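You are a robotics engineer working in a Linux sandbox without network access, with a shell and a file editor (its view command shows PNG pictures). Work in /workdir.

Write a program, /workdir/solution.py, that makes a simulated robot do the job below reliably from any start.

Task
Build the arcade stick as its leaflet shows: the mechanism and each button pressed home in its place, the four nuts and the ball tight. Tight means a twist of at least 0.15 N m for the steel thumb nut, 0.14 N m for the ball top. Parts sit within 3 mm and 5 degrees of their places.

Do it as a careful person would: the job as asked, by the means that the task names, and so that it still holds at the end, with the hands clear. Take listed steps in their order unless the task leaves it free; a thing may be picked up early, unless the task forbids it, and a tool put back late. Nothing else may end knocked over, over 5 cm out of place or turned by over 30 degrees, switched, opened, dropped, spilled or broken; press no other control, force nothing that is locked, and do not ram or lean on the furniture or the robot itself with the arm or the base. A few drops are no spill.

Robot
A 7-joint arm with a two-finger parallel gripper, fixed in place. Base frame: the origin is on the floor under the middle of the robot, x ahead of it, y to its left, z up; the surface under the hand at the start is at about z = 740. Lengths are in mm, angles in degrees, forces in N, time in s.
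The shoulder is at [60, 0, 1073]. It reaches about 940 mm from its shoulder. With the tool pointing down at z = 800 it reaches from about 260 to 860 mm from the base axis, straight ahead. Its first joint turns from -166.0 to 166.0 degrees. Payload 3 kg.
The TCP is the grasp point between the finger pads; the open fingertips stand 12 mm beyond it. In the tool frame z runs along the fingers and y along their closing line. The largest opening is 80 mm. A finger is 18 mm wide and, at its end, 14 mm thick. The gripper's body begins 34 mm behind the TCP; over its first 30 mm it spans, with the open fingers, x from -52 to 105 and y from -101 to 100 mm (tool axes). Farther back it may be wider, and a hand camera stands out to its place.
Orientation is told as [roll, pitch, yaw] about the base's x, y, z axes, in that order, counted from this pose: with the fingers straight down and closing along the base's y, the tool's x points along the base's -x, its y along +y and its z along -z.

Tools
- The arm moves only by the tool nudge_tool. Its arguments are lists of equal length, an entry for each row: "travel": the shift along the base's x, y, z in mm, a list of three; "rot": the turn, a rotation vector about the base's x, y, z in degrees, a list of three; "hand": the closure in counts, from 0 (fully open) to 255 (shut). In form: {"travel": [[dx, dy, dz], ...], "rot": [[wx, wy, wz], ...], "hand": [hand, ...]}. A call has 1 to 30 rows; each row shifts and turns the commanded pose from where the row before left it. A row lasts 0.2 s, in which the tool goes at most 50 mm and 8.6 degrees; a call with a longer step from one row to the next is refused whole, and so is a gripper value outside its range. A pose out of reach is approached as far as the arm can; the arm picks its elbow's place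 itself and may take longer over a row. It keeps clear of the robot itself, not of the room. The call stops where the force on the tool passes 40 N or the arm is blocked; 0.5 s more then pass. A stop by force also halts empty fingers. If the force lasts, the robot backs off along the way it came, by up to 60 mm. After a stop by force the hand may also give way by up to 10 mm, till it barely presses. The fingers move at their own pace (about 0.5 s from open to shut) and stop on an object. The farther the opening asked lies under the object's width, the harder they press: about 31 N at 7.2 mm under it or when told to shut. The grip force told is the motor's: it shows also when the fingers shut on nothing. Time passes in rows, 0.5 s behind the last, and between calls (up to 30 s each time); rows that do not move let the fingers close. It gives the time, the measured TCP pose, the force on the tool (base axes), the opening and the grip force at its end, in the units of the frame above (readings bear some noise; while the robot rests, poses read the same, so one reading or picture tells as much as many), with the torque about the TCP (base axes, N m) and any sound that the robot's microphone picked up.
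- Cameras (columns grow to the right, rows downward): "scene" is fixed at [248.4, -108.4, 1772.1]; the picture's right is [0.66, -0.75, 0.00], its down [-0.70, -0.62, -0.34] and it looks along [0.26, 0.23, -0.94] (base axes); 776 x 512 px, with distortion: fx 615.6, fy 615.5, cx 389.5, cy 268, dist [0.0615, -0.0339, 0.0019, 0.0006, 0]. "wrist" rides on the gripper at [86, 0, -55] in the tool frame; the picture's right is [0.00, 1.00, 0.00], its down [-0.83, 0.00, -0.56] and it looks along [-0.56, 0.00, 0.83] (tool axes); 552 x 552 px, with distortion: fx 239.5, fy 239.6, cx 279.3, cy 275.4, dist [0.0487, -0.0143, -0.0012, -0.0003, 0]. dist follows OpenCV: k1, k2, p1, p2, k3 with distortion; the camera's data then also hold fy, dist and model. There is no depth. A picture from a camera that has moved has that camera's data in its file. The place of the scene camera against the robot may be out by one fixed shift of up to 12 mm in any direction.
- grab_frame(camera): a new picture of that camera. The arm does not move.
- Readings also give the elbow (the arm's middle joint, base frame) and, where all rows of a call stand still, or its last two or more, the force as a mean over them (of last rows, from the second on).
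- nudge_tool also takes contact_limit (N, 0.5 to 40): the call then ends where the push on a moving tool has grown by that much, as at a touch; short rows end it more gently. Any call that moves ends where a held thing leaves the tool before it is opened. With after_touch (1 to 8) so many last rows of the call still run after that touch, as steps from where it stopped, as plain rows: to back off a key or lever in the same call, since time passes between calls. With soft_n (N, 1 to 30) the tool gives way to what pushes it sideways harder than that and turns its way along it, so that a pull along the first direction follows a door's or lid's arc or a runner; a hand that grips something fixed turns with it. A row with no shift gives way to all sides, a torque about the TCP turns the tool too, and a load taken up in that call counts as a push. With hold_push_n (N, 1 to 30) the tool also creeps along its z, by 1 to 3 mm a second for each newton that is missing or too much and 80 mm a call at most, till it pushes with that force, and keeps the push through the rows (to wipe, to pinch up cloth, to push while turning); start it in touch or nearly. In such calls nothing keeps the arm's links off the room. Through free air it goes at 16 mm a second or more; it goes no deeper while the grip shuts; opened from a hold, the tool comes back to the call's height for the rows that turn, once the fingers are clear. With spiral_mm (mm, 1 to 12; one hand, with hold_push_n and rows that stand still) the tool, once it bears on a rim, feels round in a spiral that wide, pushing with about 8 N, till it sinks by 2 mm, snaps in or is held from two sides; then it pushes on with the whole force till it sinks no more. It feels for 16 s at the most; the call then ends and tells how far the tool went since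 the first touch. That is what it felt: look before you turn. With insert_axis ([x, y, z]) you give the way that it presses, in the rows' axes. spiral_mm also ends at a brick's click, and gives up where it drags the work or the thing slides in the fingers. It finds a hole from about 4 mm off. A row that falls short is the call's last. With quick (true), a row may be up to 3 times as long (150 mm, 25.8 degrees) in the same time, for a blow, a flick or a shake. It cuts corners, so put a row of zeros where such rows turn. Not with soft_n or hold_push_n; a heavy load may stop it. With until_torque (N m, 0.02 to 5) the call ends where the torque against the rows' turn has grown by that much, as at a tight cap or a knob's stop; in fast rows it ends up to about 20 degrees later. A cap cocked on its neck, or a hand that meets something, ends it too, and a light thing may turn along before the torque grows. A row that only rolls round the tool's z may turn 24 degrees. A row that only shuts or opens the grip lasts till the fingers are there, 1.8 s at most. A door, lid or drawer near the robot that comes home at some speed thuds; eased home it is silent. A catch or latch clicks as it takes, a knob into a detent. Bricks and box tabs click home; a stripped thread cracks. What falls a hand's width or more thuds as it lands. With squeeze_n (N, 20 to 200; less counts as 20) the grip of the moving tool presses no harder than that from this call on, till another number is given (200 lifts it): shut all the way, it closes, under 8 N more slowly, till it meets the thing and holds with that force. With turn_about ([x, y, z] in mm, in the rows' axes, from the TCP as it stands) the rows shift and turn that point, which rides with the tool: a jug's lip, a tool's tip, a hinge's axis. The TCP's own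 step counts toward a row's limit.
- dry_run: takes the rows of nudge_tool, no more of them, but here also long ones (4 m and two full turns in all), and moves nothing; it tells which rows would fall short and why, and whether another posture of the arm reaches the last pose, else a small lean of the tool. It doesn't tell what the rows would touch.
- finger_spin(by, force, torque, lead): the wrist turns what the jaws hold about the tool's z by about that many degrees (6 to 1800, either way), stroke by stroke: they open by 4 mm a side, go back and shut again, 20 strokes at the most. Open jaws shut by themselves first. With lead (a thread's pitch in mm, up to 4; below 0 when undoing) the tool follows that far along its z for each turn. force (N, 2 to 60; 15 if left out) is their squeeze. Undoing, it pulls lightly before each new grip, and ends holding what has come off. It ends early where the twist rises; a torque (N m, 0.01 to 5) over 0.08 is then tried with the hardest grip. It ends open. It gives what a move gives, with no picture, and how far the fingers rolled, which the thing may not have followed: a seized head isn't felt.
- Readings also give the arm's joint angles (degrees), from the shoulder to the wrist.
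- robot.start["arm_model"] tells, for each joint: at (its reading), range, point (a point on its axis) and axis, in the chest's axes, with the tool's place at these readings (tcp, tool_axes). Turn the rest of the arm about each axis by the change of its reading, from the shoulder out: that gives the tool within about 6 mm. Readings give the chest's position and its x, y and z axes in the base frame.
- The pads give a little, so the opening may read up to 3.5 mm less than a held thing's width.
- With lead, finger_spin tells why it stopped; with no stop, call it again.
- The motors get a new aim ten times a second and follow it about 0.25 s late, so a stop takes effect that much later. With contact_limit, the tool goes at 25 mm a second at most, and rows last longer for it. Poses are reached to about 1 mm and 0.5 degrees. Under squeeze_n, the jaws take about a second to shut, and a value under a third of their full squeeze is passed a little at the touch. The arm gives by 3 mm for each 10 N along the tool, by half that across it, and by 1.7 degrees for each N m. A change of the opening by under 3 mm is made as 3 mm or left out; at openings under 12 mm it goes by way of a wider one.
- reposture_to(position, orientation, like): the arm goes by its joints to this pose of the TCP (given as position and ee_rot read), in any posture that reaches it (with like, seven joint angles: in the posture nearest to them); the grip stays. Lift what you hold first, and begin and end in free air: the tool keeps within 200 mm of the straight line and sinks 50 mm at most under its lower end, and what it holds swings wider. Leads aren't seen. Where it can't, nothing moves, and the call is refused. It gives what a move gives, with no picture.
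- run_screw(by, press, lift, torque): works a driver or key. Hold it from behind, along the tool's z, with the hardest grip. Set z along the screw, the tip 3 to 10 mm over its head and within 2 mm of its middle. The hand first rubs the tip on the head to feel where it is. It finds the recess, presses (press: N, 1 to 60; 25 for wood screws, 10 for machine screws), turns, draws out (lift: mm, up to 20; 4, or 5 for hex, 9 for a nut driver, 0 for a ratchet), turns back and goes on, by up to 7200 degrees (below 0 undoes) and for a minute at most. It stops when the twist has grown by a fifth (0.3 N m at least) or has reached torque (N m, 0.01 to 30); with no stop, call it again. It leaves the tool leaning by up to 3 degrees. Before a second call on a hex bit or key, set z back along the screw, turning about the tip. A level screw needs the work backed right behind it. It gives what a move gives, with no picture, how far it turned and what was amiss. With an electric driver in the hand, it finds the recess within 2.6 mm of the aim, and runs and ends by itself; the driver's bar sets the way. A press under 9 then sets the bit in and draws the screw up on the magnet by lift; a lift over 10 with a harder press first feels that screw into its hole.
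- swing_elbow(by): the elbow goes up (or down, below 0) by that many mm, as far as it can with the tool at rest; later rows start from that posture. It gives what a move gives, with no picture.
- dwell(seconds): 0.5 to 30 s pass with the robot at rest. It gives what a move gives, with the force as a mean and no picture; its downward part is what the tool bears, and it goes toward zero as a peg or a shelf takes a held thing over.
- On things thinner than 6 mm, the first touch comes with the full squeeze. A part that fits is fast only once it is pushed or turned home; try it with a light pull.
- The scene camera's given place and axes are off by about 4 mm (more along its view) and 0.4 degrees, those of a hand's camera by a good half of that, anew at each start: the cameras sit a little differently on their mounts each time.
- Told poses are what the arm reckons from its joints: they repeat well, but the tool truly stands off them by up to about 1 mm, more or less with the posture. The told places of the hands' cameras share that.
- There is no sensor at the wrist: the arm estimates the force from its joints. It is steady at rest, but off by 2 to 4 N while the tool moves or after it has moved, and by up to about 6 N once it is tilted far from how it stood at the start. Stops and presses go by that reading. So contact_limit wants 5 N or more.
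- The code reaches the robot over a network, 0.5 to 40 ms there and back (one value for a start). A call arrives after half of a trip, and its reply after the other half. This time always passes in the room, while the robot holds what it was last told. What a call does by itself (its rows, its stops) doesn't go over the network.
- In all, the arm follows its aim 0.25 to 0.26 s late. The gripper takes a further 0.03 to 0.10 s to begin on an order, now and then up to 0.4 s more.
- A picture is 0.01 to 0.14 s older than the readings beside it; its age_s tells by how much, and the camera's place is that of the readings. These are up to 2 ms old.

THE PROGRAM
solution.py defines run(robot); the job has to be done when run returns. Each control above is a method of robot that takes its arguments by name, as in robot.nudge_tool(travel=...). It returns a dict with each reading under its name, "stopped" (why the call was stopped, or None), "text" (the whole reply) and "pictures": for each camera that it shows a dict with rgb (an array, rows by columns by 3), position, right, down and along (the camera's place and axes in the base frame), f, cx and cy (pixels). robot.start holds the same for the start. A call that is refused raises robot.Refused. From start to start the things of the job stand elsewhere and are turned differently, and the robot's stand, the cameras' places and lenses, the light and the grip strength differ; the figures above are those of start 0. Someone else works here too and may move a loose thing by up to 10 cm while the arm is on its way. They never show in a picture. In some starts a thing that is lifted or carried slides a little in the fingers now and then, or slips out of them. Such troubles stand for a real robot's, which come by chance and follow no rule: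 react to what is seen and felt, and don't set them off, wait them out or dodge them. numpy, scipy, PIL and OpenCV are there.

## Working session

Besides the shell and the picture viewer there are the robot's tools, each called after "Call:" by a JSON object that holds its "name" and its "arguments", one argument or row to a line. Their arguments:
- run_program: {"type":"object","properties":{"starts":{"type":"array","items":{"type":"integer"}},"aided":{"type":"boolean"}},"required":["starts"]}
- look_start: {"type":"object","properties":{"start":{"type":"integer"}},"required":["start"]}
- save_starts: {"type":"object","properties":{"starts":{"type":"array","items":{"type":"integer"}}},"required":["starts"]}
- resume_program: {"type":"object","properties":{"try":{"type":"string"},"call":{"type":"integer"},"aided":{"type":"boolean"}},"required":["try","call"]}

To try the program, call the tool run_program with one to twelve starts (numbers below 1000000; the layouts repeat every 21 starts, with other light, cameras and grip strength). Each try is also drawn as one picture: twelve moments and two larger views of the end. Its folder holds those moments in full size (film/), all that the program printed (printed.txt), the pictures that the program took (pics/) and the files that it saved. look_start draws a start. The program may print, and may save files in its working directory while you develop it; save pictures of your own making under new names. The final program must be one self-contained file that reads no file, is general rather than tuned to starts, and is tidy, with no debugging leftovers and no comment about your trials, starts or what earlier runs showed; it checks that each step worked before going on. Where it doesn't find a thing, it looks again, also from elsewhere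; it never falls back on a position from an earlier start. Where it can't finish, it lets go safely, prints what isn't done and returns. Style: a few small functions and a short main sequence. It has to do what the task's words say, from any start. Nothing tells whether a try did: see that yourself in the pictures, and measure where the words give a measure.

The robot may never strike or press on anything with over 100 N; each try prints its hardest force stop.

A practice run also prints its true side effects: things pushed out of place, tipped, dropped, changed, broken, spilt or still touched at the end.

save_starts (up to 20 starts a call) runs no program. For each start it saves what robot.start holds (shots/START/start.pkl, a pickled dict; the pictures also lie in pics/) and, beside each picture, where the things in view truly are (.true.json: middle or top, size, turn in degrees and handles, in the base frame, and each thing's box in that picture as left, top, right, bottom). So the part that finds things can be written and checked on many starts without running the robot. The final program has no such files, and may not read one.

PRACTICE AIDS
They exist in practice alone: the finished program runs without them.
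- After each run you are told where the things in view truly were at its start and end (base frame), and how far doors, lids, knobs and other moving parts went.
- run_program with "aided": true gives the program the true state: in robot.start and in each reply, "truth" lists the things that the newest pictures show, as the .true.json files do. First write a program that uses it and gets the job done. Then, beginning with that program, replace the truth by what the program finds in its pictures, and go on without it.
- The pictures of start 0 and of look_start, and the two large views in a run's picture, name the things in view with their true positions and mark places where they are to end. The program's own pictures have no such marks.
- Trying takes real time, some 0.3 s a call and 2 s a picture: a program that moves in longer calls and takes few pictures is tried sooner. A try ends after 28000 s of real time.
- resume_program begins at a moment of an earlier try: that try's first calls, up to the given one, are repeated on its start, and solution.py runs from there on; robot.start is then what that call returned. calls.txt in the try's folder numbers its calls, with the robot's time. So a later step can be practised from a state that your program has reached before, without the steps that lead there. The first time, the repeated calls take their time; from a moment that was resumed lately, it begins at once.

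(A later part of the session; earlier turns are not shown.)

```bash
cd /workdir && cat dev/src/70_handling.py dev/src/80_job.py
```

```text
# square: the fingers close squarely on the part, and roll it by the skew as they do; straight: it can go to its seat so.
Grip = namedtuple("Grip", "pose opening square straight skew cost", defaults=[False, False, 0.0, 0.0])
LEANS = (0, 12, -12, 24, -24, 36, -32)


def grip_point(thing):
    return thing.place.at(thing.part.grip if thing.place.tilt < 25 else [0, 0, thing.part.waist or 0])


def square_grips(thing, spare):
    part, place = thing
    axis, upright = place.axes[:, 2], place.tilt < 25
    pitches = (0,) if part.waist is None else LEANS if upright else range(-32, 61, 4)
    if 25 <= place.tilt <= 155:
        turns, yaws = [roll * axis for roll in (0, -8, 8, -16, 16)], bearing(axis) + np.array([0, 180])
    else:
        turns = [np.degrees(np.cross(UP, axis)) * np.sign(axis[2])]
        yaws = place.yaw + np.array(part.yaws) if part.yaws else range(0, 360, 15)
    for vector, yaw, pitch in product(turns, yaws, pitches):
        pose = tool_pose(Place(grip_point(thing), turn(vector)) @ tool_place(pose_at([0, 0, 0], yaw, pitch)))
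        for skew in (0, pose[3]) if place.tilt > 4 and len(turns) == 1 else (0,):
            yield Grip(pose - [0, 0, 0, skew, 0, 0], part.width + spare, True, upright and not pitch, skew, 0.2 * abs(skew))


def rough_grips(thing):
    """Grips from any side and off the middle, good enough to move a part out into the open."""
    part, place = thing
    points = [grip_point(thing)] * bool(part.waist) + [place.at([0, 0, 18]) + 10 * UP] * (part is MECHANISM)
    for point, yaw, pitch, aside in product(points, range(0, 360, 15), LEANS, (0, 6, -6)):
        tool = tool_place(pose_at(point, yaw, pitch)) @ Place([aside, 0, 0])
        x, y, _ = (tool.inverse() @ place).at(part.body).T
        low, high = np.percentile(y[np.abs(x) < 12], [0, 100])
        if high - low < 62:
            yield Grip(tool_pose(tool @ Place([0, (low + high) / 2, 0])), high - low + 7, cost=abs(aside))


def with_room(bench, thing, grips):
    """Those of the grips that leave the fingers and the hand room, each raised clear of the ground."""
    part, others = thing.part, bench.obstacles(thing)
    blocks, top = bench.floors() + others + part.blocks(thing.place), thing.place.at(part.body)[:, 2].max()
    for grip in grips:
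        fingers = tool_place(grip.pose).at(np.vstack([finger_points(grip.opening), finger_points(min(grip.opening, part.width))]))
        rise = max(0.0, (bench.ground(fingers, 2.5) - fingers[:, 2]).max() + min(2.0, part.height - 2))
        pose = raised(grip.pose, rise)
        if rise < 10.5 and pose[2] < top + 10.5:
            room = min(gaps(fingers + rise * UP, others).min(), gaps(tool_place(pose).at(HAND), blocks).min() - 2.5)
            if room > 1.5:
                yield grip._replace(pose=pose, cost=grip.cost + 0.5 * rise - 0.5 * min(room, 12))


def landings(held):
    """The ways to set the held part down on level ground at the origin: cost, the part's tilt, the tool's pose.
    Upright is best; an upturned part gets there by way of its side."""
    part, place = held
    lean = np.degrees(np.arctan2(-place.axes[0, 2], -place.axes[2, 2]))
    options, fingers = [], finger_points(part.width + 8)
    if abs(place.axes[1, 2]) > 0.15 or part.waist is None:
        return []
    for tilt, cost in ((0, 0), (part.lying, 60), (part.lying + 12, 70), (part.lying + 24, 80), (180, 130)):
        for pitch in {wrap(tilt - lean), wrap(-tilt - lean)}:
            tool = tool_place(pose_at([0, 0, 0], 0, pitch))
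            if part.yaws and 0 < tilt < 180:
                axes = (tool @ place).axes
                tool = Place([0, 0, 0], turn(((bearing(axes[2]) + 45) % 90 - 45) * axes[:, 2])) @ tool
            height = -(tool @ place).at(part.body)[:, 2].min()
            hand = min(tool.at(fingers)[:, 2].min() - 1, tool.at(HAND)[:, 2].min() - 5) + height
            if -45 < pitch < 88 and hand > -12:
                options.append((cost + 5 * max(0, -hand) - 0.3 * min(hand, 10), tilt,
                                raised(tool_pose(tool), height + max(0, -hand))))
    return sorted(options, key=lambda option: option[0])


def choose_grip(bench, thing):
    """The best grip on the thing, or None. Where it is tight, the fingers open less, or take it anyhow."""
    options, best = [], None
    for tier, grips in enumerate((square_grips(thing, thing.part.spare), square_grips(thing, 6), rough_grips(thing))):
        for grip in with_room(bench, thing, grips):
            held = Thing(thing.part, tool_place(grip.pose).inverse() @ thing.place)
            cost = -100 if grip.straight else min([option[0] for option in landings(held)], default=150)
            cost += np.abs([*grip.pose[3:5], wrap(grip.pose[5] - bench.arm.easy_yaw(grip.pose))]) @ [0.3, 0.03, 0.01]
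            options.append(grip._replace(cost=grip.cost + cost + 20 * tier + 35 * bench.mishaps_near(grip.pose)))
        best = next((grip for grip in sorted(options, key=lambda grip: grip.cost)
                     if bench.reaches(grip.pose) and bench.reaches(raised(grip.pose, 70))), None)
        if best and not bench.mishaps_near(best.pose):
            break
    return best


def next_thing(bench, part):
    """The loose part of this kind that is easiest to take; if none can be taken, a part that is in its way."""
    def distance(thing, point):
        return np.linalg.norm(grip_point(thing) - point)

    things = [thing for thing in bench.loose if thing.part is part]
    costs = [grip.cost + 0.01 * distance(thing, bench.arm.pose[:3]) if (grip := choose_grip(bench, thing)) else np.inf
             for thing in things]
    if min(costs) == np.inf:
        pairs = [(distance(other, grip_point(thing)), other) for thing in things for other in bench.loose
                 if other.part.waist and other is not thing]
        for gap, other in sorted(pairs, key=lambda pair: pair[0]):
            if gap < 110 and choose_grip(bench, other):
                return other
    return things[np.argmin(costs)]


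def poise(bench, pose, opening):
    """Opens the fingers and brings them over the pose."""
    bench.arm.open(opening, squeeze_n=200)
    above = bench.free_above(pose, 10)
    bench.travel(above)
    bench.arm.settle(bench.arm.unwound(above), 0.6)


def close_in(bench, pose):
    """Lowers the open fingers round a part."""
    arm = bench.arm
    pose = np.r_[pose[:5], arm.pose[5] + wrap(pose[5] - arm.pose[5])]
    if arm.move(pose, step=3.5, contact_limit=8):
        arm.settle(pose)
    if not arm.is_at(pose):
        bench.shunned.append(pose)
        raise Failed("the fingers did not get round the part")


def take(bench, thing, grip):
    """Grips the thing, if it is still there, and lifts it a little."""
    arm, part = bench.arm, thing.part
    poise(bench, grip.pose, grip.opening)
    views = showing(bench, [bench.look()], thing.place.at(part.middle) - 0.25 * part.height * UP)
    match = fit(part.shape, views, thing.place, (2, 2, 0, 0, 0, 2))[1]
    log('   poised', round(match, 2), len(views))
    if views and match < 0.3:
        bench.shunned.append(grip.pose)
        raise Failed(f"the {part.name} is no longer there")
    close_in(bench, grip.pose)
    to_tool, width = tool_place(arm.pose + [0, 0, 0, grip.skew, 0, 0]).inverse(), arm.shut(part.squeeze)
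    if not (-5 < width - part.width < 2 if grip.square else width > 0.45 * part.width):
        bench.shunned.append(grip.pose)
        raise Failed(f"the fingers missed the {part.name}")
    bench.held = Thing(part, Place([0, -to_tool.at(grip_point(thing))[1] * grip.square, 0]) @ to_tool @ thing.place)
    bench.loose, bench.taken_at = [other for other in bench.loose if other is not thing], arm.pose
    if not arm.shift(16 * UP, step=4.0, contact_limit=15):
        bench.shunned.append(grip.pose)
        bench.loose.append(release(bench) if still_held(bench) else thing)
        raise Failed(f"the {part.name} did not come up")


def still_held(bench):
    arm, held = bench.arm, bench.held
    return held is not None and arm.width > 0.45 * held.part.width and "left the tool" not in (arm.reply["stopped"] or "")


def check_held(bench):
    if not still_held(bench):
        raise Failed(f"the {bench.held.part.name} has slipped out")


def has_slid(bench):
    """Looks whether the part has slid or swung in the fingers, and notes where it sits now if so."""
    check_held(bench)
    (part, place), views = bench.held, [bench.look(tool_place(bench.arm.pose))]
    unmoved = fit(part.shape, views, place, (0.5, 0.3, 0.5, 0.3, 1, 1), (1.2, 1.0))[1]
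    swing = 120 if part is MECHANISM else 18
    swung = [Place([0, 0, 0], turn([0, angle, 0])) @ place for angle in range(-swing, swing + 1, 6)]
    fits = [fit(part.shape, views, guess, (1.5, 0.5, 1.5, 1, 3, 2), (2.0, 1.2, 1.0))
            for guess in [place, *search(part.shape, views, swung, 12, 1.5, 3, along=(0, 2))]]
    fits = [(seen, match, np.linalg.norm(seen.at(part.body) - place.at(part.body), axis=1).mean()) for seen, match, _ in fits]
    seen, match, way = max(fits, key=lambda result: result[1] - 0.008 * min(result[2], 12))
    slid = way > 2.5 and match > max(unmoved + 0.15, part.sure)
    note_held(bench, f'held {unmoved:.2f} {"SLID" * int(slid)}', match, place, seen)
    if slid:
        bench.held = Thing(part, seen)
    return slid


def pose_for(held, seat, near):
    """The tool's pose, next to the one given, that has the held part at the seat."""
    if not held.part.yaws:
        axes = tool_axes(near) @ held.place.axes
        seat = Place(seat.point, Rotation.align_vectors(seat.axes[:, 2], axes[:, 2])[0].as_matrix() @ axes)
    pose = tool_pose(seat @ held.place.inverse())
    return np.r_[pose[:5], near[5] + wrap(pose[5] - near[5])]


def lower(bench, pose, beyond):
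    """Goes down till the load touches, but no farther than so much beyond the pose; gives the height over the pose."""
    arm = bench.arm
    arm.shift((pose[2] - beyond - arm.pose[2]) * UP, step=1.5, contact_limit=6)
    check_held(bench)
    return arm.pose[2] - pose[2]


def release(bench):
    """Opens the fingers and lifts them clear; gives the thing as it was left."""
    arm, (part, place) = bench.arm, bench.held
    thing, bench.held = Thing(part, tool_place(arm.pose) @ place), None
    arm.open(arm.width + 10, squeeze_n=200)
    arm.shift((thing.place.at(part.body)[:, 2].max() + 22 - arm.pose[2]) * UP, step=6.0)
    return thing


def next_grip(part, place):
    """The grip for which a part that is set down must leave room."""
    if 25 <= place.tilt <= 155:
        return pose_at(place.at([0, 0, part.waist]), bearing(place.axes[:, 2]) + 180, -24)
    return pose_at(place.at(part.grip if place.tilt < 25 else [0, 0, part.waist]), place.yaw if part.yaws else 90)


def free_spot(bench, landing):
    """The landing pose, shifted and turned to where the mat has room for the held part."""
    part, blocks = bench.held.part, bench.obstacles()
    spots = np.array([(x, y, MAT) for x in range(-380, 400, 20) for y in range(-170, -110, 10)], float)
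    spare = np.minimum(beside(spots, blocks).min(0) - part.radius, -beside(spots, GROUND[1:2])[0] - 0.6 * part.radius + 12)
    cost = 0.02 * np.linalg.norm(spots - bench.arm.pose[:3], axis=1) - np.minimum(spare, 35)
    for spot in spots[np.argsort(cost)][np.sort(cost) < 0][:60]:
        options = []
        for yaw in range(0, 360, 15):
            pose = landing + [*spot, 0, 0, yaw]
            pose[:2] += spot[:2] - (tool_place(pose) @ bench.held.place).at(part.middle)[:2]
            poses = [pose, next_grip(part, tool_place(pose) @ bench.held.place)]
            room = min(bench.clearance(p, part.width + part.spare, blocks, load) for p, load in zip(poses, (bench.held, None)))
            if room > 10 and not bench.mishaps_near(pose) and all(bench.reaches(p) for p in (*poses, raised(pose, 80))):
                options.append((min(room, 25) + min(bench.arm.reach(bench.arm.unwound(pose))[0], 25), pose))
        if options:
            return max(options, key=lambda option: option[0])[1]
    return None


def resting_pose(bench):
    """The pose that has the held part on the mat, as nearly upright as the grip allows; else, back where it lay."""
    part, place = bench.held
    as_it_lay = bench.taken_at * [0, 0, 0, 1, 1, 0]
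    as_it_lay[2] = -(tool_place(as_it_lay) @ place).at(part.body)[:, 2].min()
    for landing in [option[2] for option in landings(bench.held)] + [as_it_lay] * bool(part.waist):
        pose = free_spot(bench, landing)
        if pose is not None:
            return pose
    return bench.taken_at


def set_down(bench):
    arm = bench.arm
    for _ in range(3):
        pose = resting_pose(bench)
        log('   set down', round((tool_place(pose) @ bench.held.place).tilt), pose)
        bench.travel(bench.free_above(pose, 15))
        if not has_slid(bench):
            break
    pose = np.r_[arm.pose[:2], pose[2], arm.pose[3:]]
    height = lower(bench, pose, min(15, bench.clearance(pose, arm.width, bench.floors()) - 1))
    log('   touch', round(height, 1))
    if height > 12:
        bench.shunned.append(pose)
        raise Failed("something lies where the part was to be set down")
    bench.loose.append(release(bench))


def find(bench, part):
    """The next thing to take on the way to having this part, measured from close by."""
    for doubt in range(4):
        if any(thing.part is part for thing in bench.loose):
            thing = examine(bench, next_thing(bench, part), doubt)
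            if thing:
                return thing
        if doubt < 3:
            take_stock(bench, closely=doubt > 0)
    raise Failed(f"no {part.name} was found")


def fetch(bench, part):
    """Ends with the part in the hand, upright and taken straight from above."""
    for _ in range(8):
        thing = find(bench, part)
        grip = choose_grip(bench, thing)
        log('  take', thing.part.name, show(thing.place), grip and (grip.pose, round(grip.opening), round(grip.cost)))
        if grip:
            take(bench, thing, grip)
            if grip.straight and thing.part is part:
                return
            set_down(bench)
        elif next_thing(bench, part) is thing:
            break
    raise Failed(f"there is no way to take the {part.name} upright")


def over_seat(bench, step):
    """Brings the held part over its seat, true to how it sits in the fingers; gives the tool's pose at the seat."""
    held, arm, blocks, options = bench.held, bench.arm, bench.obstacles(), []
    for angle in range(0, 360, 180 if held.part.yaws else 15) if held.part is not PANEL else [0]:
        seat = step.seat @ Place([0, 0, 0], turn(angle * UP))
        pose = arm.unwound(tool_pose(seat @ held.place.inverse()))
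        room = min(15, gaps(tool_place(pose).at(HAND), blocks).min())
        if bench.reaches(pose):
            options.append((0.05 * abs(pose[5] - arm.easy_yaw(pose)) + 12 * bench.mishaps_near(pose) - room, seat, pose))
    if not options:
        raise OutOfReach(f"the seat of the {held.part.name} is out of reach")
    _, seat, pose = min(options, key=lambda option: option[0])
    bench.travel(raised(pose_for(held, seat, pose), step.lead))
    if has_slid(bench) and held.part.waist:
        raise Failed(f"the {held.part.name} has slid in the fingers")
    pose = pose_for(bench.held, seat, arm.pose)
    arm.settle(raised(pose, step.lead), 0.3)
    return pose


def push(arm, force, **options):
    arm.rows(np.zeros((8, 3)), np.zeros((8, 3)), hold_push_n=force, **options)
    log('   push', arm.pose[:3], arm.reply['contact_force'], extra(arm))


def put_in(bench, step):
    """Lowers the held part into its seat, feeling round for the way in if it lands on something, and lets go."""
    arm, pose = bench.arm, over_seat(bench, step)
    for spiral in (2, 4, None):
        height = lower(bench, pose, 3.5 - step.short)
        log('   lowered', round(height, 1), arm.pose[:2] - pose[:2], arm.reply['contact_force'], arm.reply['stopped'] is not None)
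        if height < step.short:
            bench.placed = [Thing(step.part, Place(height * UP) @ step.seat)]
            release(bench)
            return
        if spiral:
            push(arm, 9, spiral_mm=spiral)
    bench.shunned.append(pose)
    raise Failed(f"the {step.part.name} did not go into its seat")


def press_home(bench, step):
    """Presses on the part's top with the shut fingers, till it is heard and felt to be home."""
    arm, home = bench.arm, step.seat.at([0, 0, step.part.height + 12])
    arm.shut()
    yaw = arm.pose[5] if np.linalg.norm((arm.pose[:3] - home)[:2]) < 10 else arm.easy_yaw(home)
    bench.travel(bench.free_above(pose_at(home, yaw), 5))
    arm.clip = None
    arm.shift((home[2] - 3 - arm.pose[2]) * UP, step=2.0, contact_limit=6)
    for force in (22, 30):
        if arm.clip != "snap":
            push(arm, force)
    height = arm.pose[2] - home[2]
    arm.shift(24 * UP, step=6.0)
    if abs(height) > (2.5 if arm.clip == "snap" else 0.9):
        raise Failed(f"the {step.part.name} did not go home")


def get_round(bench, step, rise):
    """Brings the open fingers round the part at its seat; gives the point at which they hold it once it is home."""
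    arm, part = bench.arm, step.part
    point = np.r_[bench.placed[0].place.point[:2], step.seat.at(part.grip)[2]]
    yaw = arm.pose[5] if np.linalg.norm((arm.pose[:3] - point)[:2]) < 10 else arm.easy_yaw(point)
    poise(bench, pose_at(point + rise * UP, yaw), part.width + part.spare)
    close_in(bench, pose_at(point + rise * UP, yaw))
    return point


def wring(arm, part, point, squeeze):
    """Turns the part on till the pads slip on it; gives the twist that it bore."""
    middle = arm.easy_yaw(point)
    arm.settle(pose_at(point, np.clip(arm.pose[5], middle - 120, middle + 140)))
    if not -5 < arm.shut(squeeze) - part.width < 2:
        raise Failed(f"the {part.name} is not on its thread")
    arm.rows(np.zeros((14, 3)), [-2 * UP] * 12 + [0 * UP] * 2)
    borne, force = arm.reply["moment"][2], arm.reply["finger_force"]
    arm.open(part.width + part.spare, squeeze_n=200)
    log('   wring', borne, arm.reply["moment"][2], '=', round(borne - arm.reply["moment"][2], 2), force)
    return borne - arm.reply["moment"][2]


def screw_tight(bench, step, squeeze=200):
    """Runs the part down its thread, and tightens it till it bears well over the twist that is asked for."""
    arm, part, point = bench.arm, step.part, get_round(bench, step, 3)
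    for spell in range(6):
        arm.settle(pose_at(point + 3 * UP, arm.pose[5]))
        reason = arm.note(bench.robot.finger_spin(by=1800, force=15, torque=0.15, lead=1.0))["stopped"]
        log('   spin', arm.pose[:3], extra(arm))
        arm.open(part.width + part.spare, squeeze_n=200)
        if (reason or spell) and any(wring(arm, part, point, squeeze) > 0.19 for _ in range(2)):
            arm.shift((part.height - part.grip[2] + 22) * UP, step=6.0)
            return
    raise Failed(f"the {part.name} did not get tight")


def fasten_ball(bench, step):
    """Screws the ball tight. As that can lever the mechanism out of its clips, it is then tried with a light pull."""
    arm = bench.arm
    screw_tight(bench, step, squeeze=20)
    for _ in range(3):
        get_round(bench, step, 0)
        arm.shut()
        height, arm.clip = arm.pose[2], None
        arm.shift(4 * UP, step=1.0)
        loose = arm.pose[2] - height > 1.5
        log('   pull', round(arm.pose[2] - height, 1), arm.reply['contact_force'])
        arm.shift(-4 * UP * (not loose))
        arm.open(step.part.width + step.part.spare)
        arm.shift(38 * UP, step=6.0)
        if not loose and arm.clip != "pop":
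            return
        press_home(bench, step)
    raise Failed("the mechanism does not stay in its clips")


# lead: the height over its seat from which a part is lowered; short: how far over it the fingers may let go;
# mark: the shape and place of something on the case, by which to take aim first.
Step = namedtuple("Step", "part seat lead short fasten mark", defaults=[None, None])
MECHANISM_SEAT, PANEL_SEAT = Place([*STICK, FLOOR - 0.8], turn(90 * UP)), Place([0, 0, RIM])
STEPS = [Step(MECHANISM, MECHANISM_SEAT, 24, 3.2, press_home),
         Step(BOARD, Place([48, 0, 24.5]), 20, 2.2),
         Step(PANEL, PANEL_SEAT, 50, 2.2),
         *[Step(NUT, Place([x, y, TOP]), 18, 7.5, screw_tight, (STUD, Place([x, y, TOP]))) for x, y in STUDS],
         *[Step(BUTTONS[colour], Place([x, y, TOP - 25]), 36, 15.5, press_home, None if i else (PANEL.shape, PANEL_SEAT))
           for i, (colour, x, y) in enumerate(BUTTON_HOLES)],
         Step(SLEEVE, Place([*STICK, 55]), 58, 2.2),
         Step(WASHER, Place([*STICK, TOP]), 46, 7.5),
         Step(BALL, Place([*STICK, 96.5]), 18, 6.5, fasten_ball)]


def at_seat(bench, step, skew=0):
    """The part as it shows at its seat, or None."""
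    part, seat = step.part, step.seat
    shape = part.shape if PANEL in bench.wanted else part.shape.above(TOP - seat.point[2])
    views = bench.look_round(seat.at(part.middle), 70 + part.radius / 2 + part.height / 2, skew=skew)
    fits = [fit(shape, views, Place(rise * UP) @ seat, (2, 2, 3, 3, 3, 3)) for rise in np.arange(0, step.short + 6, 4)]
    place, match, _ = max(fits, key=lambda result: result[1] - 0.005 * (result[0].point - seat.point)[2])
    log('  at seat', round(match, 2), place.point - seat.point, round(place.tilt, 1), round(wrap(place.yaw - seat.yaw), 1))
    return Thing(part, place) if match > (0.75 if part is NUT else 0.55) else None     # a bare stud is much like a nut


def sits(thing, step, rise=3.0):
    """Whether the thing stands straight in its seat, or no more than so far over it."""
    if thing is None:
        return False
    offset = thing.place.at(step.part.middle) - step.seat.at(step.part.middle)
    return np.linalg.norm(offset[:2]) < 2.8 and offset[2] < rise and thing.place.tilt < 5


def free_hand(bench):
    """Backs off, and sets down what the hand still holds."""
    arm = bench.arm
    if not still_held(bench):
        bench.held = None
        arm.open(arm.width + 6, squeeze_n=200)
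    if not arm.shift(25 * UP, step=4.0, contact_limit=15) and bench.held:
        bench.placed = [release(bench)]
    if bench.held:
        set_down(bench)


def recover(bench, step):
    """After a mishap: frees the hand, and finds out where the part has got to."""
    free_hand(bench)
    if bench.placed:
        thing = at_seat(bench, step, skew=45)
        bench.placed = [thing] if sits(thing, step, step.short + 3 if step.fasten else 3) else []
        bench.loose += [thing] if thing and not bench.placed else []
    if not bench.placed and len(bench.loose) < len(bench.wanted):
        take_stock(bench)


def build_in(bench, step):
    """Fetches a part, puts it in and fastens it; tries again till it is felt and seen to be home."""
    for attempt in range(7):
        try:
            if attempt:
                recover(bench, step)
            if not bench.placed:
                if step.mark:
                    follow_case(bench, *step.mark)
                fetch(bench, step.part)
                put_in(bench, step)
            if step.fasten:
                step.fasten(bench, step)
            if sits(at_seat(bench, step), step):
                bench.built, bench.placed = bench.built + [Thing(step.part, step.seat)], []
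                return bench.wanted.remove(step.part)
            log('  NOT HOME')
        except (Failed, bench.robot.Refused) as trouble:
            log('  TROUBLE', trouble, bench.arm.pose, extra(bench.arm), bench.arm.width)
            print(f"Trouble with the {step.part.name}: {trouble}.")
    raise Failed(f"the {step.part.name} could not be built in")


def run(robot):
    bench = Bench(robot)
    try:
        glimpse_kit(bench)
        measure_kit(bench)
        take_stock(bench)
        for step in STEPS:
            build_in(bench, step)
    except (Failed, robot.Refused) as trouble:
        print(f"Stopped: {trouble}. Not done: {', '.join(part.name for part in bench.wanted)}.")
    else:
        print("The arcade stick is built.")
    with suppress(Failed, robot.Refused):
        free_hand(bench)
```

```bash
cd /workdir && cat dev/src/40_sight.py dev/src/50_bench.py
```

```text
class View:
    """A picture with its camera. The mount corrects the told place of the camera, in the camera's own axes."""

    def __init__(self, picture, frame, mount=np.zeros(6), hand=None):
        axes = Rotation.from_matrix(np.array([picture[key] for key in ("right", "down", "along")]).T).as_matrix()
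        self.told = frame.inverse() @ Place(picture["position"], axes)
        self.set_mount(mount)
        self.focus, self.middle = np.array([picture["f"], picture["fy"]]), np.array([picture["cx"], picture["cy"]])
        self.distortion, self.size = picture["dist"], np.array(picture["rgb"].shape[1::-1])
        self.image = cv2.GaussianBlur(picture["rgb"].astype(np.float32), (0, 0), 0.6)
        self.free = np.pad(np.ones(self.size[::-1] - 8, np.uint8), 4)
        white = self.image[self.image.sum(2) >= np.median(self.image.sum(2))]
        if hand:
            white = self.cover(*hand)
        self.image *= 200 / np.median(white, axis=0)
        self.shades = self.classify()

    def set_mount(self, mount):
        self.camera = self.told @ Place(mount[:3], turn(mount[3:]))

    def cover(self, tool, width):
        """Rules out what the gripper hides; gives the pixels of its white body."""
        body = self.project(tool.at([13, 0, -35]))[1].astype(int)
        self.free[body - 5:] = 0
        for side in (1, -1):
            for low, high in (((-10, -1, -9), (10, 16, 13)), ((-11, 6, -22), (11, 25, -6)), ((-11, 8, -35), (11, 33, -20))):
                corners = (box_points(low, high, 99) + [0, width / 2, 0]) * [1, side, 1]
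                cv2.fillConvexPoly(self.free, cv2.convexHull(np.int32(self.project(tool.at(corners)))), 0)
        return self.image[body + 15:].reshape(-1, 3)

    def classify(self):
        hue, saturation, brightness = cv2.split(cv2.cvtColor(self.image / 200, cv2.COLOR_RGB2HSV))
        measures = ((hue + 60) % 360 - 60, 8.0), (saturation * np.minimum(1, brightness / 0.2), 0.14), (brightness, 0.14)
        return np.stack([np.prod([np.clip(np.minimum(value - low, high - value) / soft + 0.5, 0, 1)
                                  for (value, soft), low, high in zip(measures, limits[::2], limits[1::2])], axis=0)
                         for limits in COLOURS.values()], axis=-1)

    def project(self, points, mount=None):
        camera = self.camera if mount is None else self.camera @ Place(mount[:3], turn(mount[3:]))
        local = (points - camera.point) @ camera.axes
        x, y = np.moveaxis(local[..., :2] / np.maximum(local[..., 2:], 1e-3), -1, 0)
        k1, k2, p1, p2, k3 = self.distortion
        square = np.minimum(x * x + y * y, 3)
        gain = 1 + square * (k1 + square * (k2 + square * k3)) + 2 * (p1 * y + p2 * x)
        return np.clip(np.stack([x * gain + p2 * square, y * gain + p1 * square], -1) * self.focus + self.middle, -9e3, 9e3)

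    def cells(self, pixels):
        return tuple(np.moveaxis(np.clip(pixels + 0.5, 0, self.size - 1).astype(int)[..., ::-1], -1, 0))

    def eye(self, place):
        return place.inverse().at(self.camera.point)

    def across(self, points, directions):
        """Pixels of edge points, the edges' normals in the picture, and pixels per millimetre there."""
        pixels = self.project(points)
        normals = unit(self.project(points + 0.1 * directions) - pixels)[..., ::-1] * [1, -1]
        return pixels, normals, self.focus[0] / np.abs((points - self.camera.point) @ self.camera.axes[:, 2]).clip(20)

    def find_edges(self, points, directions, reach):
        """The edges next to those expected: their pixels, normals and clearness; NaN where none can be seen."""
        pixels, normals, scale = self.across(points, directions)
        reach = max(2.0, reach * np.median(scale))
        offsets = np.arange(-reach - 1.5, reach + 1.6, 0.25)
        probes = np.float32(pixels[:, None] + offsets[:, None] * normals[:, None])
        profile = cv2.remap(self.image, probes, None, cv2.INTER_LINEAR)
        slope, offsets = np.linalg.norm(profile[:, 4:] - profile[:, :-4], axis=-1), offsets[4:-4]
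        left, here, right = slope[:, :-4], slope[:, 2:-2], slope[:, 4:]
        peaks = here * ((here >= slope[:, 1:-3]) & (here >= slope[:, 3:-1]))
        best = np.arange(len(points)), np.argmax(peaks * np.exp(-0.5 * (offsets / reach) ** 2), 1)
        offset = offsets[best[1]] + np.clip((left - right) / (4 * (left + right - 2 * here) - 1e-6), -0.5, 0.5)[best]
        clearness = np.where(self.free[self.cells(pixels)], np.clip((peaks[best] - 3) / 14, 0, 1), np.nan)
        return pixels + offset[:, None] * normals, normals, clearness


def colour_match(shape, view, place, shifts, count=90):
    """For each shift of the place: the summed match of the faces' colours, and the number of them in view."""
    faces = shape.faces_from(view.eye(place), count)
    cells = view.cells(view.project(place.at(faces[:, :3]) + shifts[:, None]))
    return np.array([(view.shades[(*cells, faces[:, 7].astype(int))] * view.free[cells]).sum(1), view.free[cells].sum(1)])


def edge_match(shape, view, place, shifts, slack, count=90):
    edges = shape.edges_from(view.eye(place), count)
    points = place.at(edges[:, :3])
    _, normals, scale = view.across(points, edges[:, 3:6] @ place.axes.T)
    pixels, aside = view.project(points + shifts[:, None]), normals * np.maximum(1.2, slack * scale)[:, None]
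    step = view.image[view.cells(pixels + aside)] - view.image[view.cells(pixels - aside)]
    contrast, free = np.abs(step).sum(-1), view.free[view.cells(pixels)]
    return np.array([(free * contrast / (contrast + 45)).sum(1), free.sum(1)])


def stands_out(shape, views, place):
    """How far the shape's outline parts it from what lies around it, from 0 to 1."""
    total = sum(edge_match(Shape([], [shape.edges * np.r_[np.ones(12), 0]], shape.solids), view, place, np.zeros((1, 3)), 2.5)
                for view in views)[:, 0]
    return 1.3 * total[0] / (total[1] + 5)


def rough_match(shape, views, place, shifts, slack):
    colours = sum(colour_match(shape, view, place, shifts) for view in views)
    edges = sum(edge_match(shape, view, place, shifts, slack) for view in views)
    return (colours[0] / (colours[1] + 15) + edges[0] / (edges[1] + 15)) / 2


def search(shape, views, places, span, step, keep=1, along=(0, 1)):
    """Slides each of the places over a grid along these axes; gives those that match best, each at its best spot."""
    grid = np.array(list(product(np.arange(-span, span + 0.1, step), repeat=len(along))))
    shifts = grid[np.linalg.norm(grid, axis=1) <= 1.1 * span] @ np.eye(3)[list(along)]
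    matches = np.array([rough_match(shape, views, place, shifts, 0.6 * step) for place in places])
    return [Place(places[i].point + shifts[matches[i].argmax()], places[i].axes) for i in np.argsort(-matches.max(1))[:keep]]


def fit(shape, views, place, slack, reaches=(3.0, 2.0, 1.2, 1.0), count=260):
    """Moves a place till the shape's edges lie on those in the pictures. The slack tells how far it is likely to be
    out: shifts, turns, and six more numbers to correct the mount too. Gives place, match (0 to 1) and mount."""
    slack, change = np.r_[slack, np.zeros(12 - len(slack))], np.zeros(12)
    pivot, basis = place.at(shape.edges[:, :3].mean(0)), np.diag(slack)[slack > 0]
    for reach in reaches:
        now, seen = place.moved(change, pivot), []
        for view in views:
            edges = shape.edges_from(view.eye(now), count)
            if len(edges):
                seen.append((view, edges[:, :3], *view.find_edges(now.at(edges[:, :3]), edges[:, 3:6] @ now.axes.T, reach)))
        clearness = np.concatenate([row[4] for row in seen] + [[]])
        if np.isfinite(clearness).sum() < 12:
            return place, 0.0, change[6:]

        def misfit(trial):
            return np.concatenate([((view.project(place.moved(trial, pivot).at(points), trial[6:]) - found) * normals).sum(1)
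                                   for view, points, found, normals, _ in seen])

        start = error = misfit(change)
        slopes = np.array([(misfit(change + 1e-3 * row) - start) * 1e3 for row in basis]).T
        for softness in np.array([2.0, 1.0, 0.6, 0.5, 0.5]) * max(reach, 1.0):
            weights = np.nan_to_num(clearness) / (1 + (error / softness) ** 2) * 100 / np.isfinite(clearness).sum()
            step = -np.linalg.solve(slopes.T * weights @ slopes + np.eye(len(basis)),
                                    slopes.T @ (weights * start) + change[slack > 0] / slack[slack > 0])
            error = start + slopes @ step
        change = change + step @ basis
    place = place.moved(change, pivot)
    colours = sum(colour_match(shape, view, place, np.zeros((1, 3)), 300) for view in views)[:, 0]
    return place, (colours[0] / (colours[1] + 8) + np.nanmean(clearness / (1 + (error / 1.2) ** 4))) / 2, change[6:]


Thing = namedtuple("Thing", "part place")


class Bench:
    """The arm at the kit, with what it knows of the parts: loose, in the hand, built in, and still wanted."""

    def __init__(self, robot):
        self.robot, self.arm, self.mount = robot, Arm(robot), np.zeros(6)
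        self.loose, self.held, self.built, self.wanted = [], None, [], [step.part for step in STEPS]
        self.taken_at = None    # the pose at which the held part was gripped
        self.placed = []        # the part that was let go at its seat, till it is known to be home
        self.shunned = []       # the poses at which something went wrong

    def look(self, frame=Place([0, 0, 0])):
        picture, tool = self.robot.grab_frame(camera="wrist")["pictures"]["wrist"], tool_place(self.arm.pose)
        return View(picture, self.arm.table @ frame, self.mount, (frame.inverse() @ tool, self.arm.width))

    def structure(self):
        return FIXTURES + [b for thing in self.built + self.placed for b in thing.part.blocks(thing.place)]

    def floors(self):
        return GROUND + [thing.part.blocks(thing.place)[0] for thing in self.built if thing.part is PANEL]

    def ground(self, points, margin=0.0):
        floors = np.array(self.floors())
        return np.where(beside(np.atleast_2d(points), floors) < margin, floors[:, 4:5], 0).max(0)

    def obstacles(self, without=None):
        return self.structure() + [b for thing in self.loose if thing is not without for b in thing.part.blocks(thing.place)]

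    def clearance(self, pose, width, blocks, load=None):
        """The room that the hand, its fingers and its load have at this pose, even if the load swings down."""
        tool = tool_place(pose)
        places = [tool @ load.place, (tool @ load.place).tilted_to(0, tool.point)] if load else []
        return gaps(np.vstack([tool.at(HAND), tool.at(finger_points(width)), *[p.at(load.part.body) for p in places]]), blocks).min()

    def mishaps_near(self, pose):
        return sum(np.linalg.norm((pose - other)[:2]) < 25 and np.abs(wrap(pose - other)[3:]).max() < 20 for other in self.shunned)

    def reaches(self, pose):
        room, wrist = self.arm.reach(self.arm.unwound(pose))
        return room > 3 and gaps(wrist[None], GROUND + self.obstacles())[0] > 75

    def free_above(self, pose, room):
        """The lowest pose over this one that leaves the hand and its load so much room."""
        blocks = GROUND + self.obstacles()
        poses = (raised(pose, rise) for rise in range(0, 300, 5))
        return next((p for p in poses if self.clearance(p, self.arm.width, blocks, self.held) > room), raised(pose, 300))

    def crossing(self, *poses):
        """The poses, raised to the least height at which the hand gets along them."""
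        blocks = GROUND + self.obstacles() + [STRAYS] * int(np.linalg.norm((poses[-1] - poses[0])[:2]) > 40)
        way = np.vstack([np.linspace(a, b, int(max(np.linalg.norm((b - a)[:2]) / 15, np.abs(b - a)[3:].max() / 8)) + 2)
                         for a, b in zip(poses, poses[1:])])
        height = way[:, 2].max()
        for pose in way:
            while self.clearance(raised(pose, height - pose[2]), self.arm.width, blocks, self.held) < 10 and height < 500:
                height += 8
        return [raised(pose, height - pose[2]) for pose in poses]

    def turn_towards(self, goal):
        """Takes the hand, upright, over the goal if it reaches there; swivels it to the goal's yaw and the usual posture."""
        arm, start = self.arm, self.arm.pose
        spot = next((pose[:3] for pose in (goal, start) if np.abs(pose[3:5]).max() < 5
                     or self.reaches(pose_at(pose[:3] + 60 * UP, arm.easy_yaw(pose)))), None)
        if spot is None:
            return
        before, after = (pose_at(spot, pose[5] + arm.easy_yaw(spot) - arm.easy_yaw(pose)) for pose in (start, goal))
        swivel = abs(after[5] - before[5]) > 50
        above_start, before, after = self.crossing(start, before if swivel else after, after)
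        self.go(above_start, before)
        angle, stray = arm.drift()
        if swivel or angle > 12:
            if stray > 3:
                self.go(self.free_above(arm.pose, 10 + 1.5 * stray))
            arm.swivel(raised(after, arm.pose[2] - after[2]))

    def travel(self, goal):
        """Up, across and down to the goal, no higher than the things in the way demand."""
        arm, goal = self.arm, self.arm.unwound(goal)
        if np.linalg.norm((goal - arm.pose)[:2]) > 40 or np.abs(goal - arm.pose)[3:].max() > 20:
            self.turn_towards(goal)
        self.go(*self.crossing(arm.pose, goal), goal)
        if not arm.is_at(goal):
            arm.settle(goal)
        if not arm.is_at(goal):
            self.shunned.append(goal)
            raise OutOfReach("a pose was out of reach")

    def go(self, *poses):
        if np.abs(np.array(poses) - self.arm.pose).max() > 1 and not self.arm.move(*poses):
            raise Failed(f"a move was stopped: {self.arm.reply['stopped']}")

    def viewpoint(self, point, yaw, height):
        """A free pose above the point, drawn towards the robot where the arm is too short; None if there is none."""
        blocks, inward = GROUND + self.obstacles(), unit((self.arm.table.inverse().point - point) * [1, 1, 0])
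        for pull in (0, 25, 50, 75, 100, 130):
            for rise in (0, 15, 30, 45, 60, 80):
                pose = pose_at(point + pull * inward + (height + rise) * UP, yaw)
                if self.clearance(pose, 80, blocks) > 12:
                    break
            if self.reaches(pose) and self.clearance(pose, 80, blocks) > 12:
                return pose
        return None

    def look_from(self, poses):
        views = []
        for pose in poses:
            if pose is not None:
                with suppress(OutOfReach):
                    self.travel(pose)
                views.append(self.look())
        return views

    def look_round(self, point, height, without=None, turns=(0, 180), skew=0.0):
        """Pictures of a point from several sides, with as little as possible in the way."""
        blocks, options = self.obstacles(without), []
        middle = self.arm.easy_yaw(point) - 45 + skew
        for offset in (-90, -60, -120, -30, -150, 0):
            poses = [self.viewpoint(point, middle + offset + angle, height) for angle in turns]
            lines = [stations(point, tool_place(pose).at([86, 0, -55]), 8.0) for pose in poses if pose is not None]
            options.append((sum(100 + min(12, gaps(line[2:], blocks).min()) for line in lines), poses))
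            if options[-1][0] >= 112 * len(turns):
                break
        poses = [self.arm.unwound(pose) for pose in max(options, key=lambda option: option[0])[1] if pose is not None]
        poses.sort(key=lambda pose: pose[5] * np.sign(middle - self.arm.pose[5] + 1e-6))
        if not poses:
            raise OutOfReach("there is no place from which to look")
        return self.look_from(poses)

    def lay_frame(self, place):
        self.arm.origin, self.arm.angle = self.arm.table.at(place.point * [1, 1, 0]), self.arm.angle + place.yaw


def glimpse_kit(bench):
    """Lays the frame roughly on the kit, as the scene camera shows it; moves the arm aside if that fails."""
    arm = bench.arm
    for swing in (0, -40, 80, -120):
        pose = arm.pose
        arm.move(*[np.r_[turn(angle * UP) @ pose[:3], pose[3:] + [0, 0, angle]] for angle in np.linspace(0, swing, 4)[1:]])
        views = [View(bench.robot.grab_frame(camera="scene")["pictures"]["scene"], arm.table), bench.look()]
        place, = search(KIT, views[:1], [Place([250, 0, 0], axes) for axes in attitudes(0, 8)], 800, 32)
        place, = search(KIT, views, [Place(place.point, turn((place.yaw + a) * UP)) for a in range(-8, 9)], 48, 6)
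        if rough_match(KIT, views, place, np.zeros((1, 3)), 1)[0] > 0.25:
            return bench.lay_frame(place)
    raise Failed("the kit is not to be seen")


def fit_mount(views, height):
    """The case's place, its match, and the camera's mount; starts from a guess of how high the case seems to stand."""
    for view in views:
        view.set_mount(np.zeros(6))
    seen = np.array([search(CASE, [view], [Place(height * UP)], 18, 1.5)[0].point for view in views])
    place = Place(seen.mean(0) * [1, 1, 0])
    mount = np.r_[np.mean([(place.point - point) @ view.camera.axes for point, view in zip(seen, views)], axis=0), 0, 0, 0]
    for reach in (3.0, 2.0, 1.2, 1.0, 1.0):
        for view in views:
            view.set_mount(mount)
        place, match, change = fit(CASE, views, place, (5, 5, 0, 0, 0, 2, 3, 3, 3, 0.5, 0.5, 0.5), (reach,))
        mount = mount + change
    return place, match, mount


def measure_kit(bench):
    """Lays the frame exactly on the case, and learns from the case's rim how the hand's camera sits."""
    for yaw in (90, 30, 150):
        views = bench.look_from([bench.viewpoint(np.zeros(3), yaw, 250)])
        place, = search(CASE, views, [Place([0, 0, 0], turn(angle * UP)) for angle in range(-8, 9)], 72, 4)
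        place, match, _ = fit(CASE, views, place, (9, 9, 0, 0, 0, 3))
        if match > 0.5:
            bench.lay_frame(place)
            break
    else:
        raise Failed("the case is not to be seen")
    yaws = bench.arm.easy_yaw(np.zeros(3)) // 90 * 90 + np.array([-90, 0, 90, 180])
    views = bench.look_from([bench.viewpoint(np.zeros(3), yaw, 125 if yaw % 180 else 195) for yaw in yaws])
    place, match, mount = max((fit_mount(views, height) for height in range(-9, 10, 3)), key=lambda result: result[1])
    log('mount match', round(match, 2))
    if match < 0.6:
        raise Failed("the case could not be measured")
    bench.mount = mount
    bench.lay_frame(place)


def follow_case(bench, shape, place):
    """Shifts the frame after the case, which creeps as it is worked on, by a look at something fixed to it."""
    radius = np.hypot(*shape.edges[:, :2].T).max()
    views = bench.look_round(place.at(UP * shape.edges[:, 2].mean()), 45 + 0.6 * radius)
    seen, match, _ = fit(shape, views, search(shape, views, [place], 4.8, 0.8, along=(0, 1, 2))[0], (1.5, 1.5, 1, 0, 0, 0.7 * (radius > 50)))
    log('  follow', round(match, 2), seen.point - place.point, round(wrap(seen.yaw - place.yaw), 2))
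    if match > 0.6:
        bench.lay_frame(seen @ place.inverse())
```

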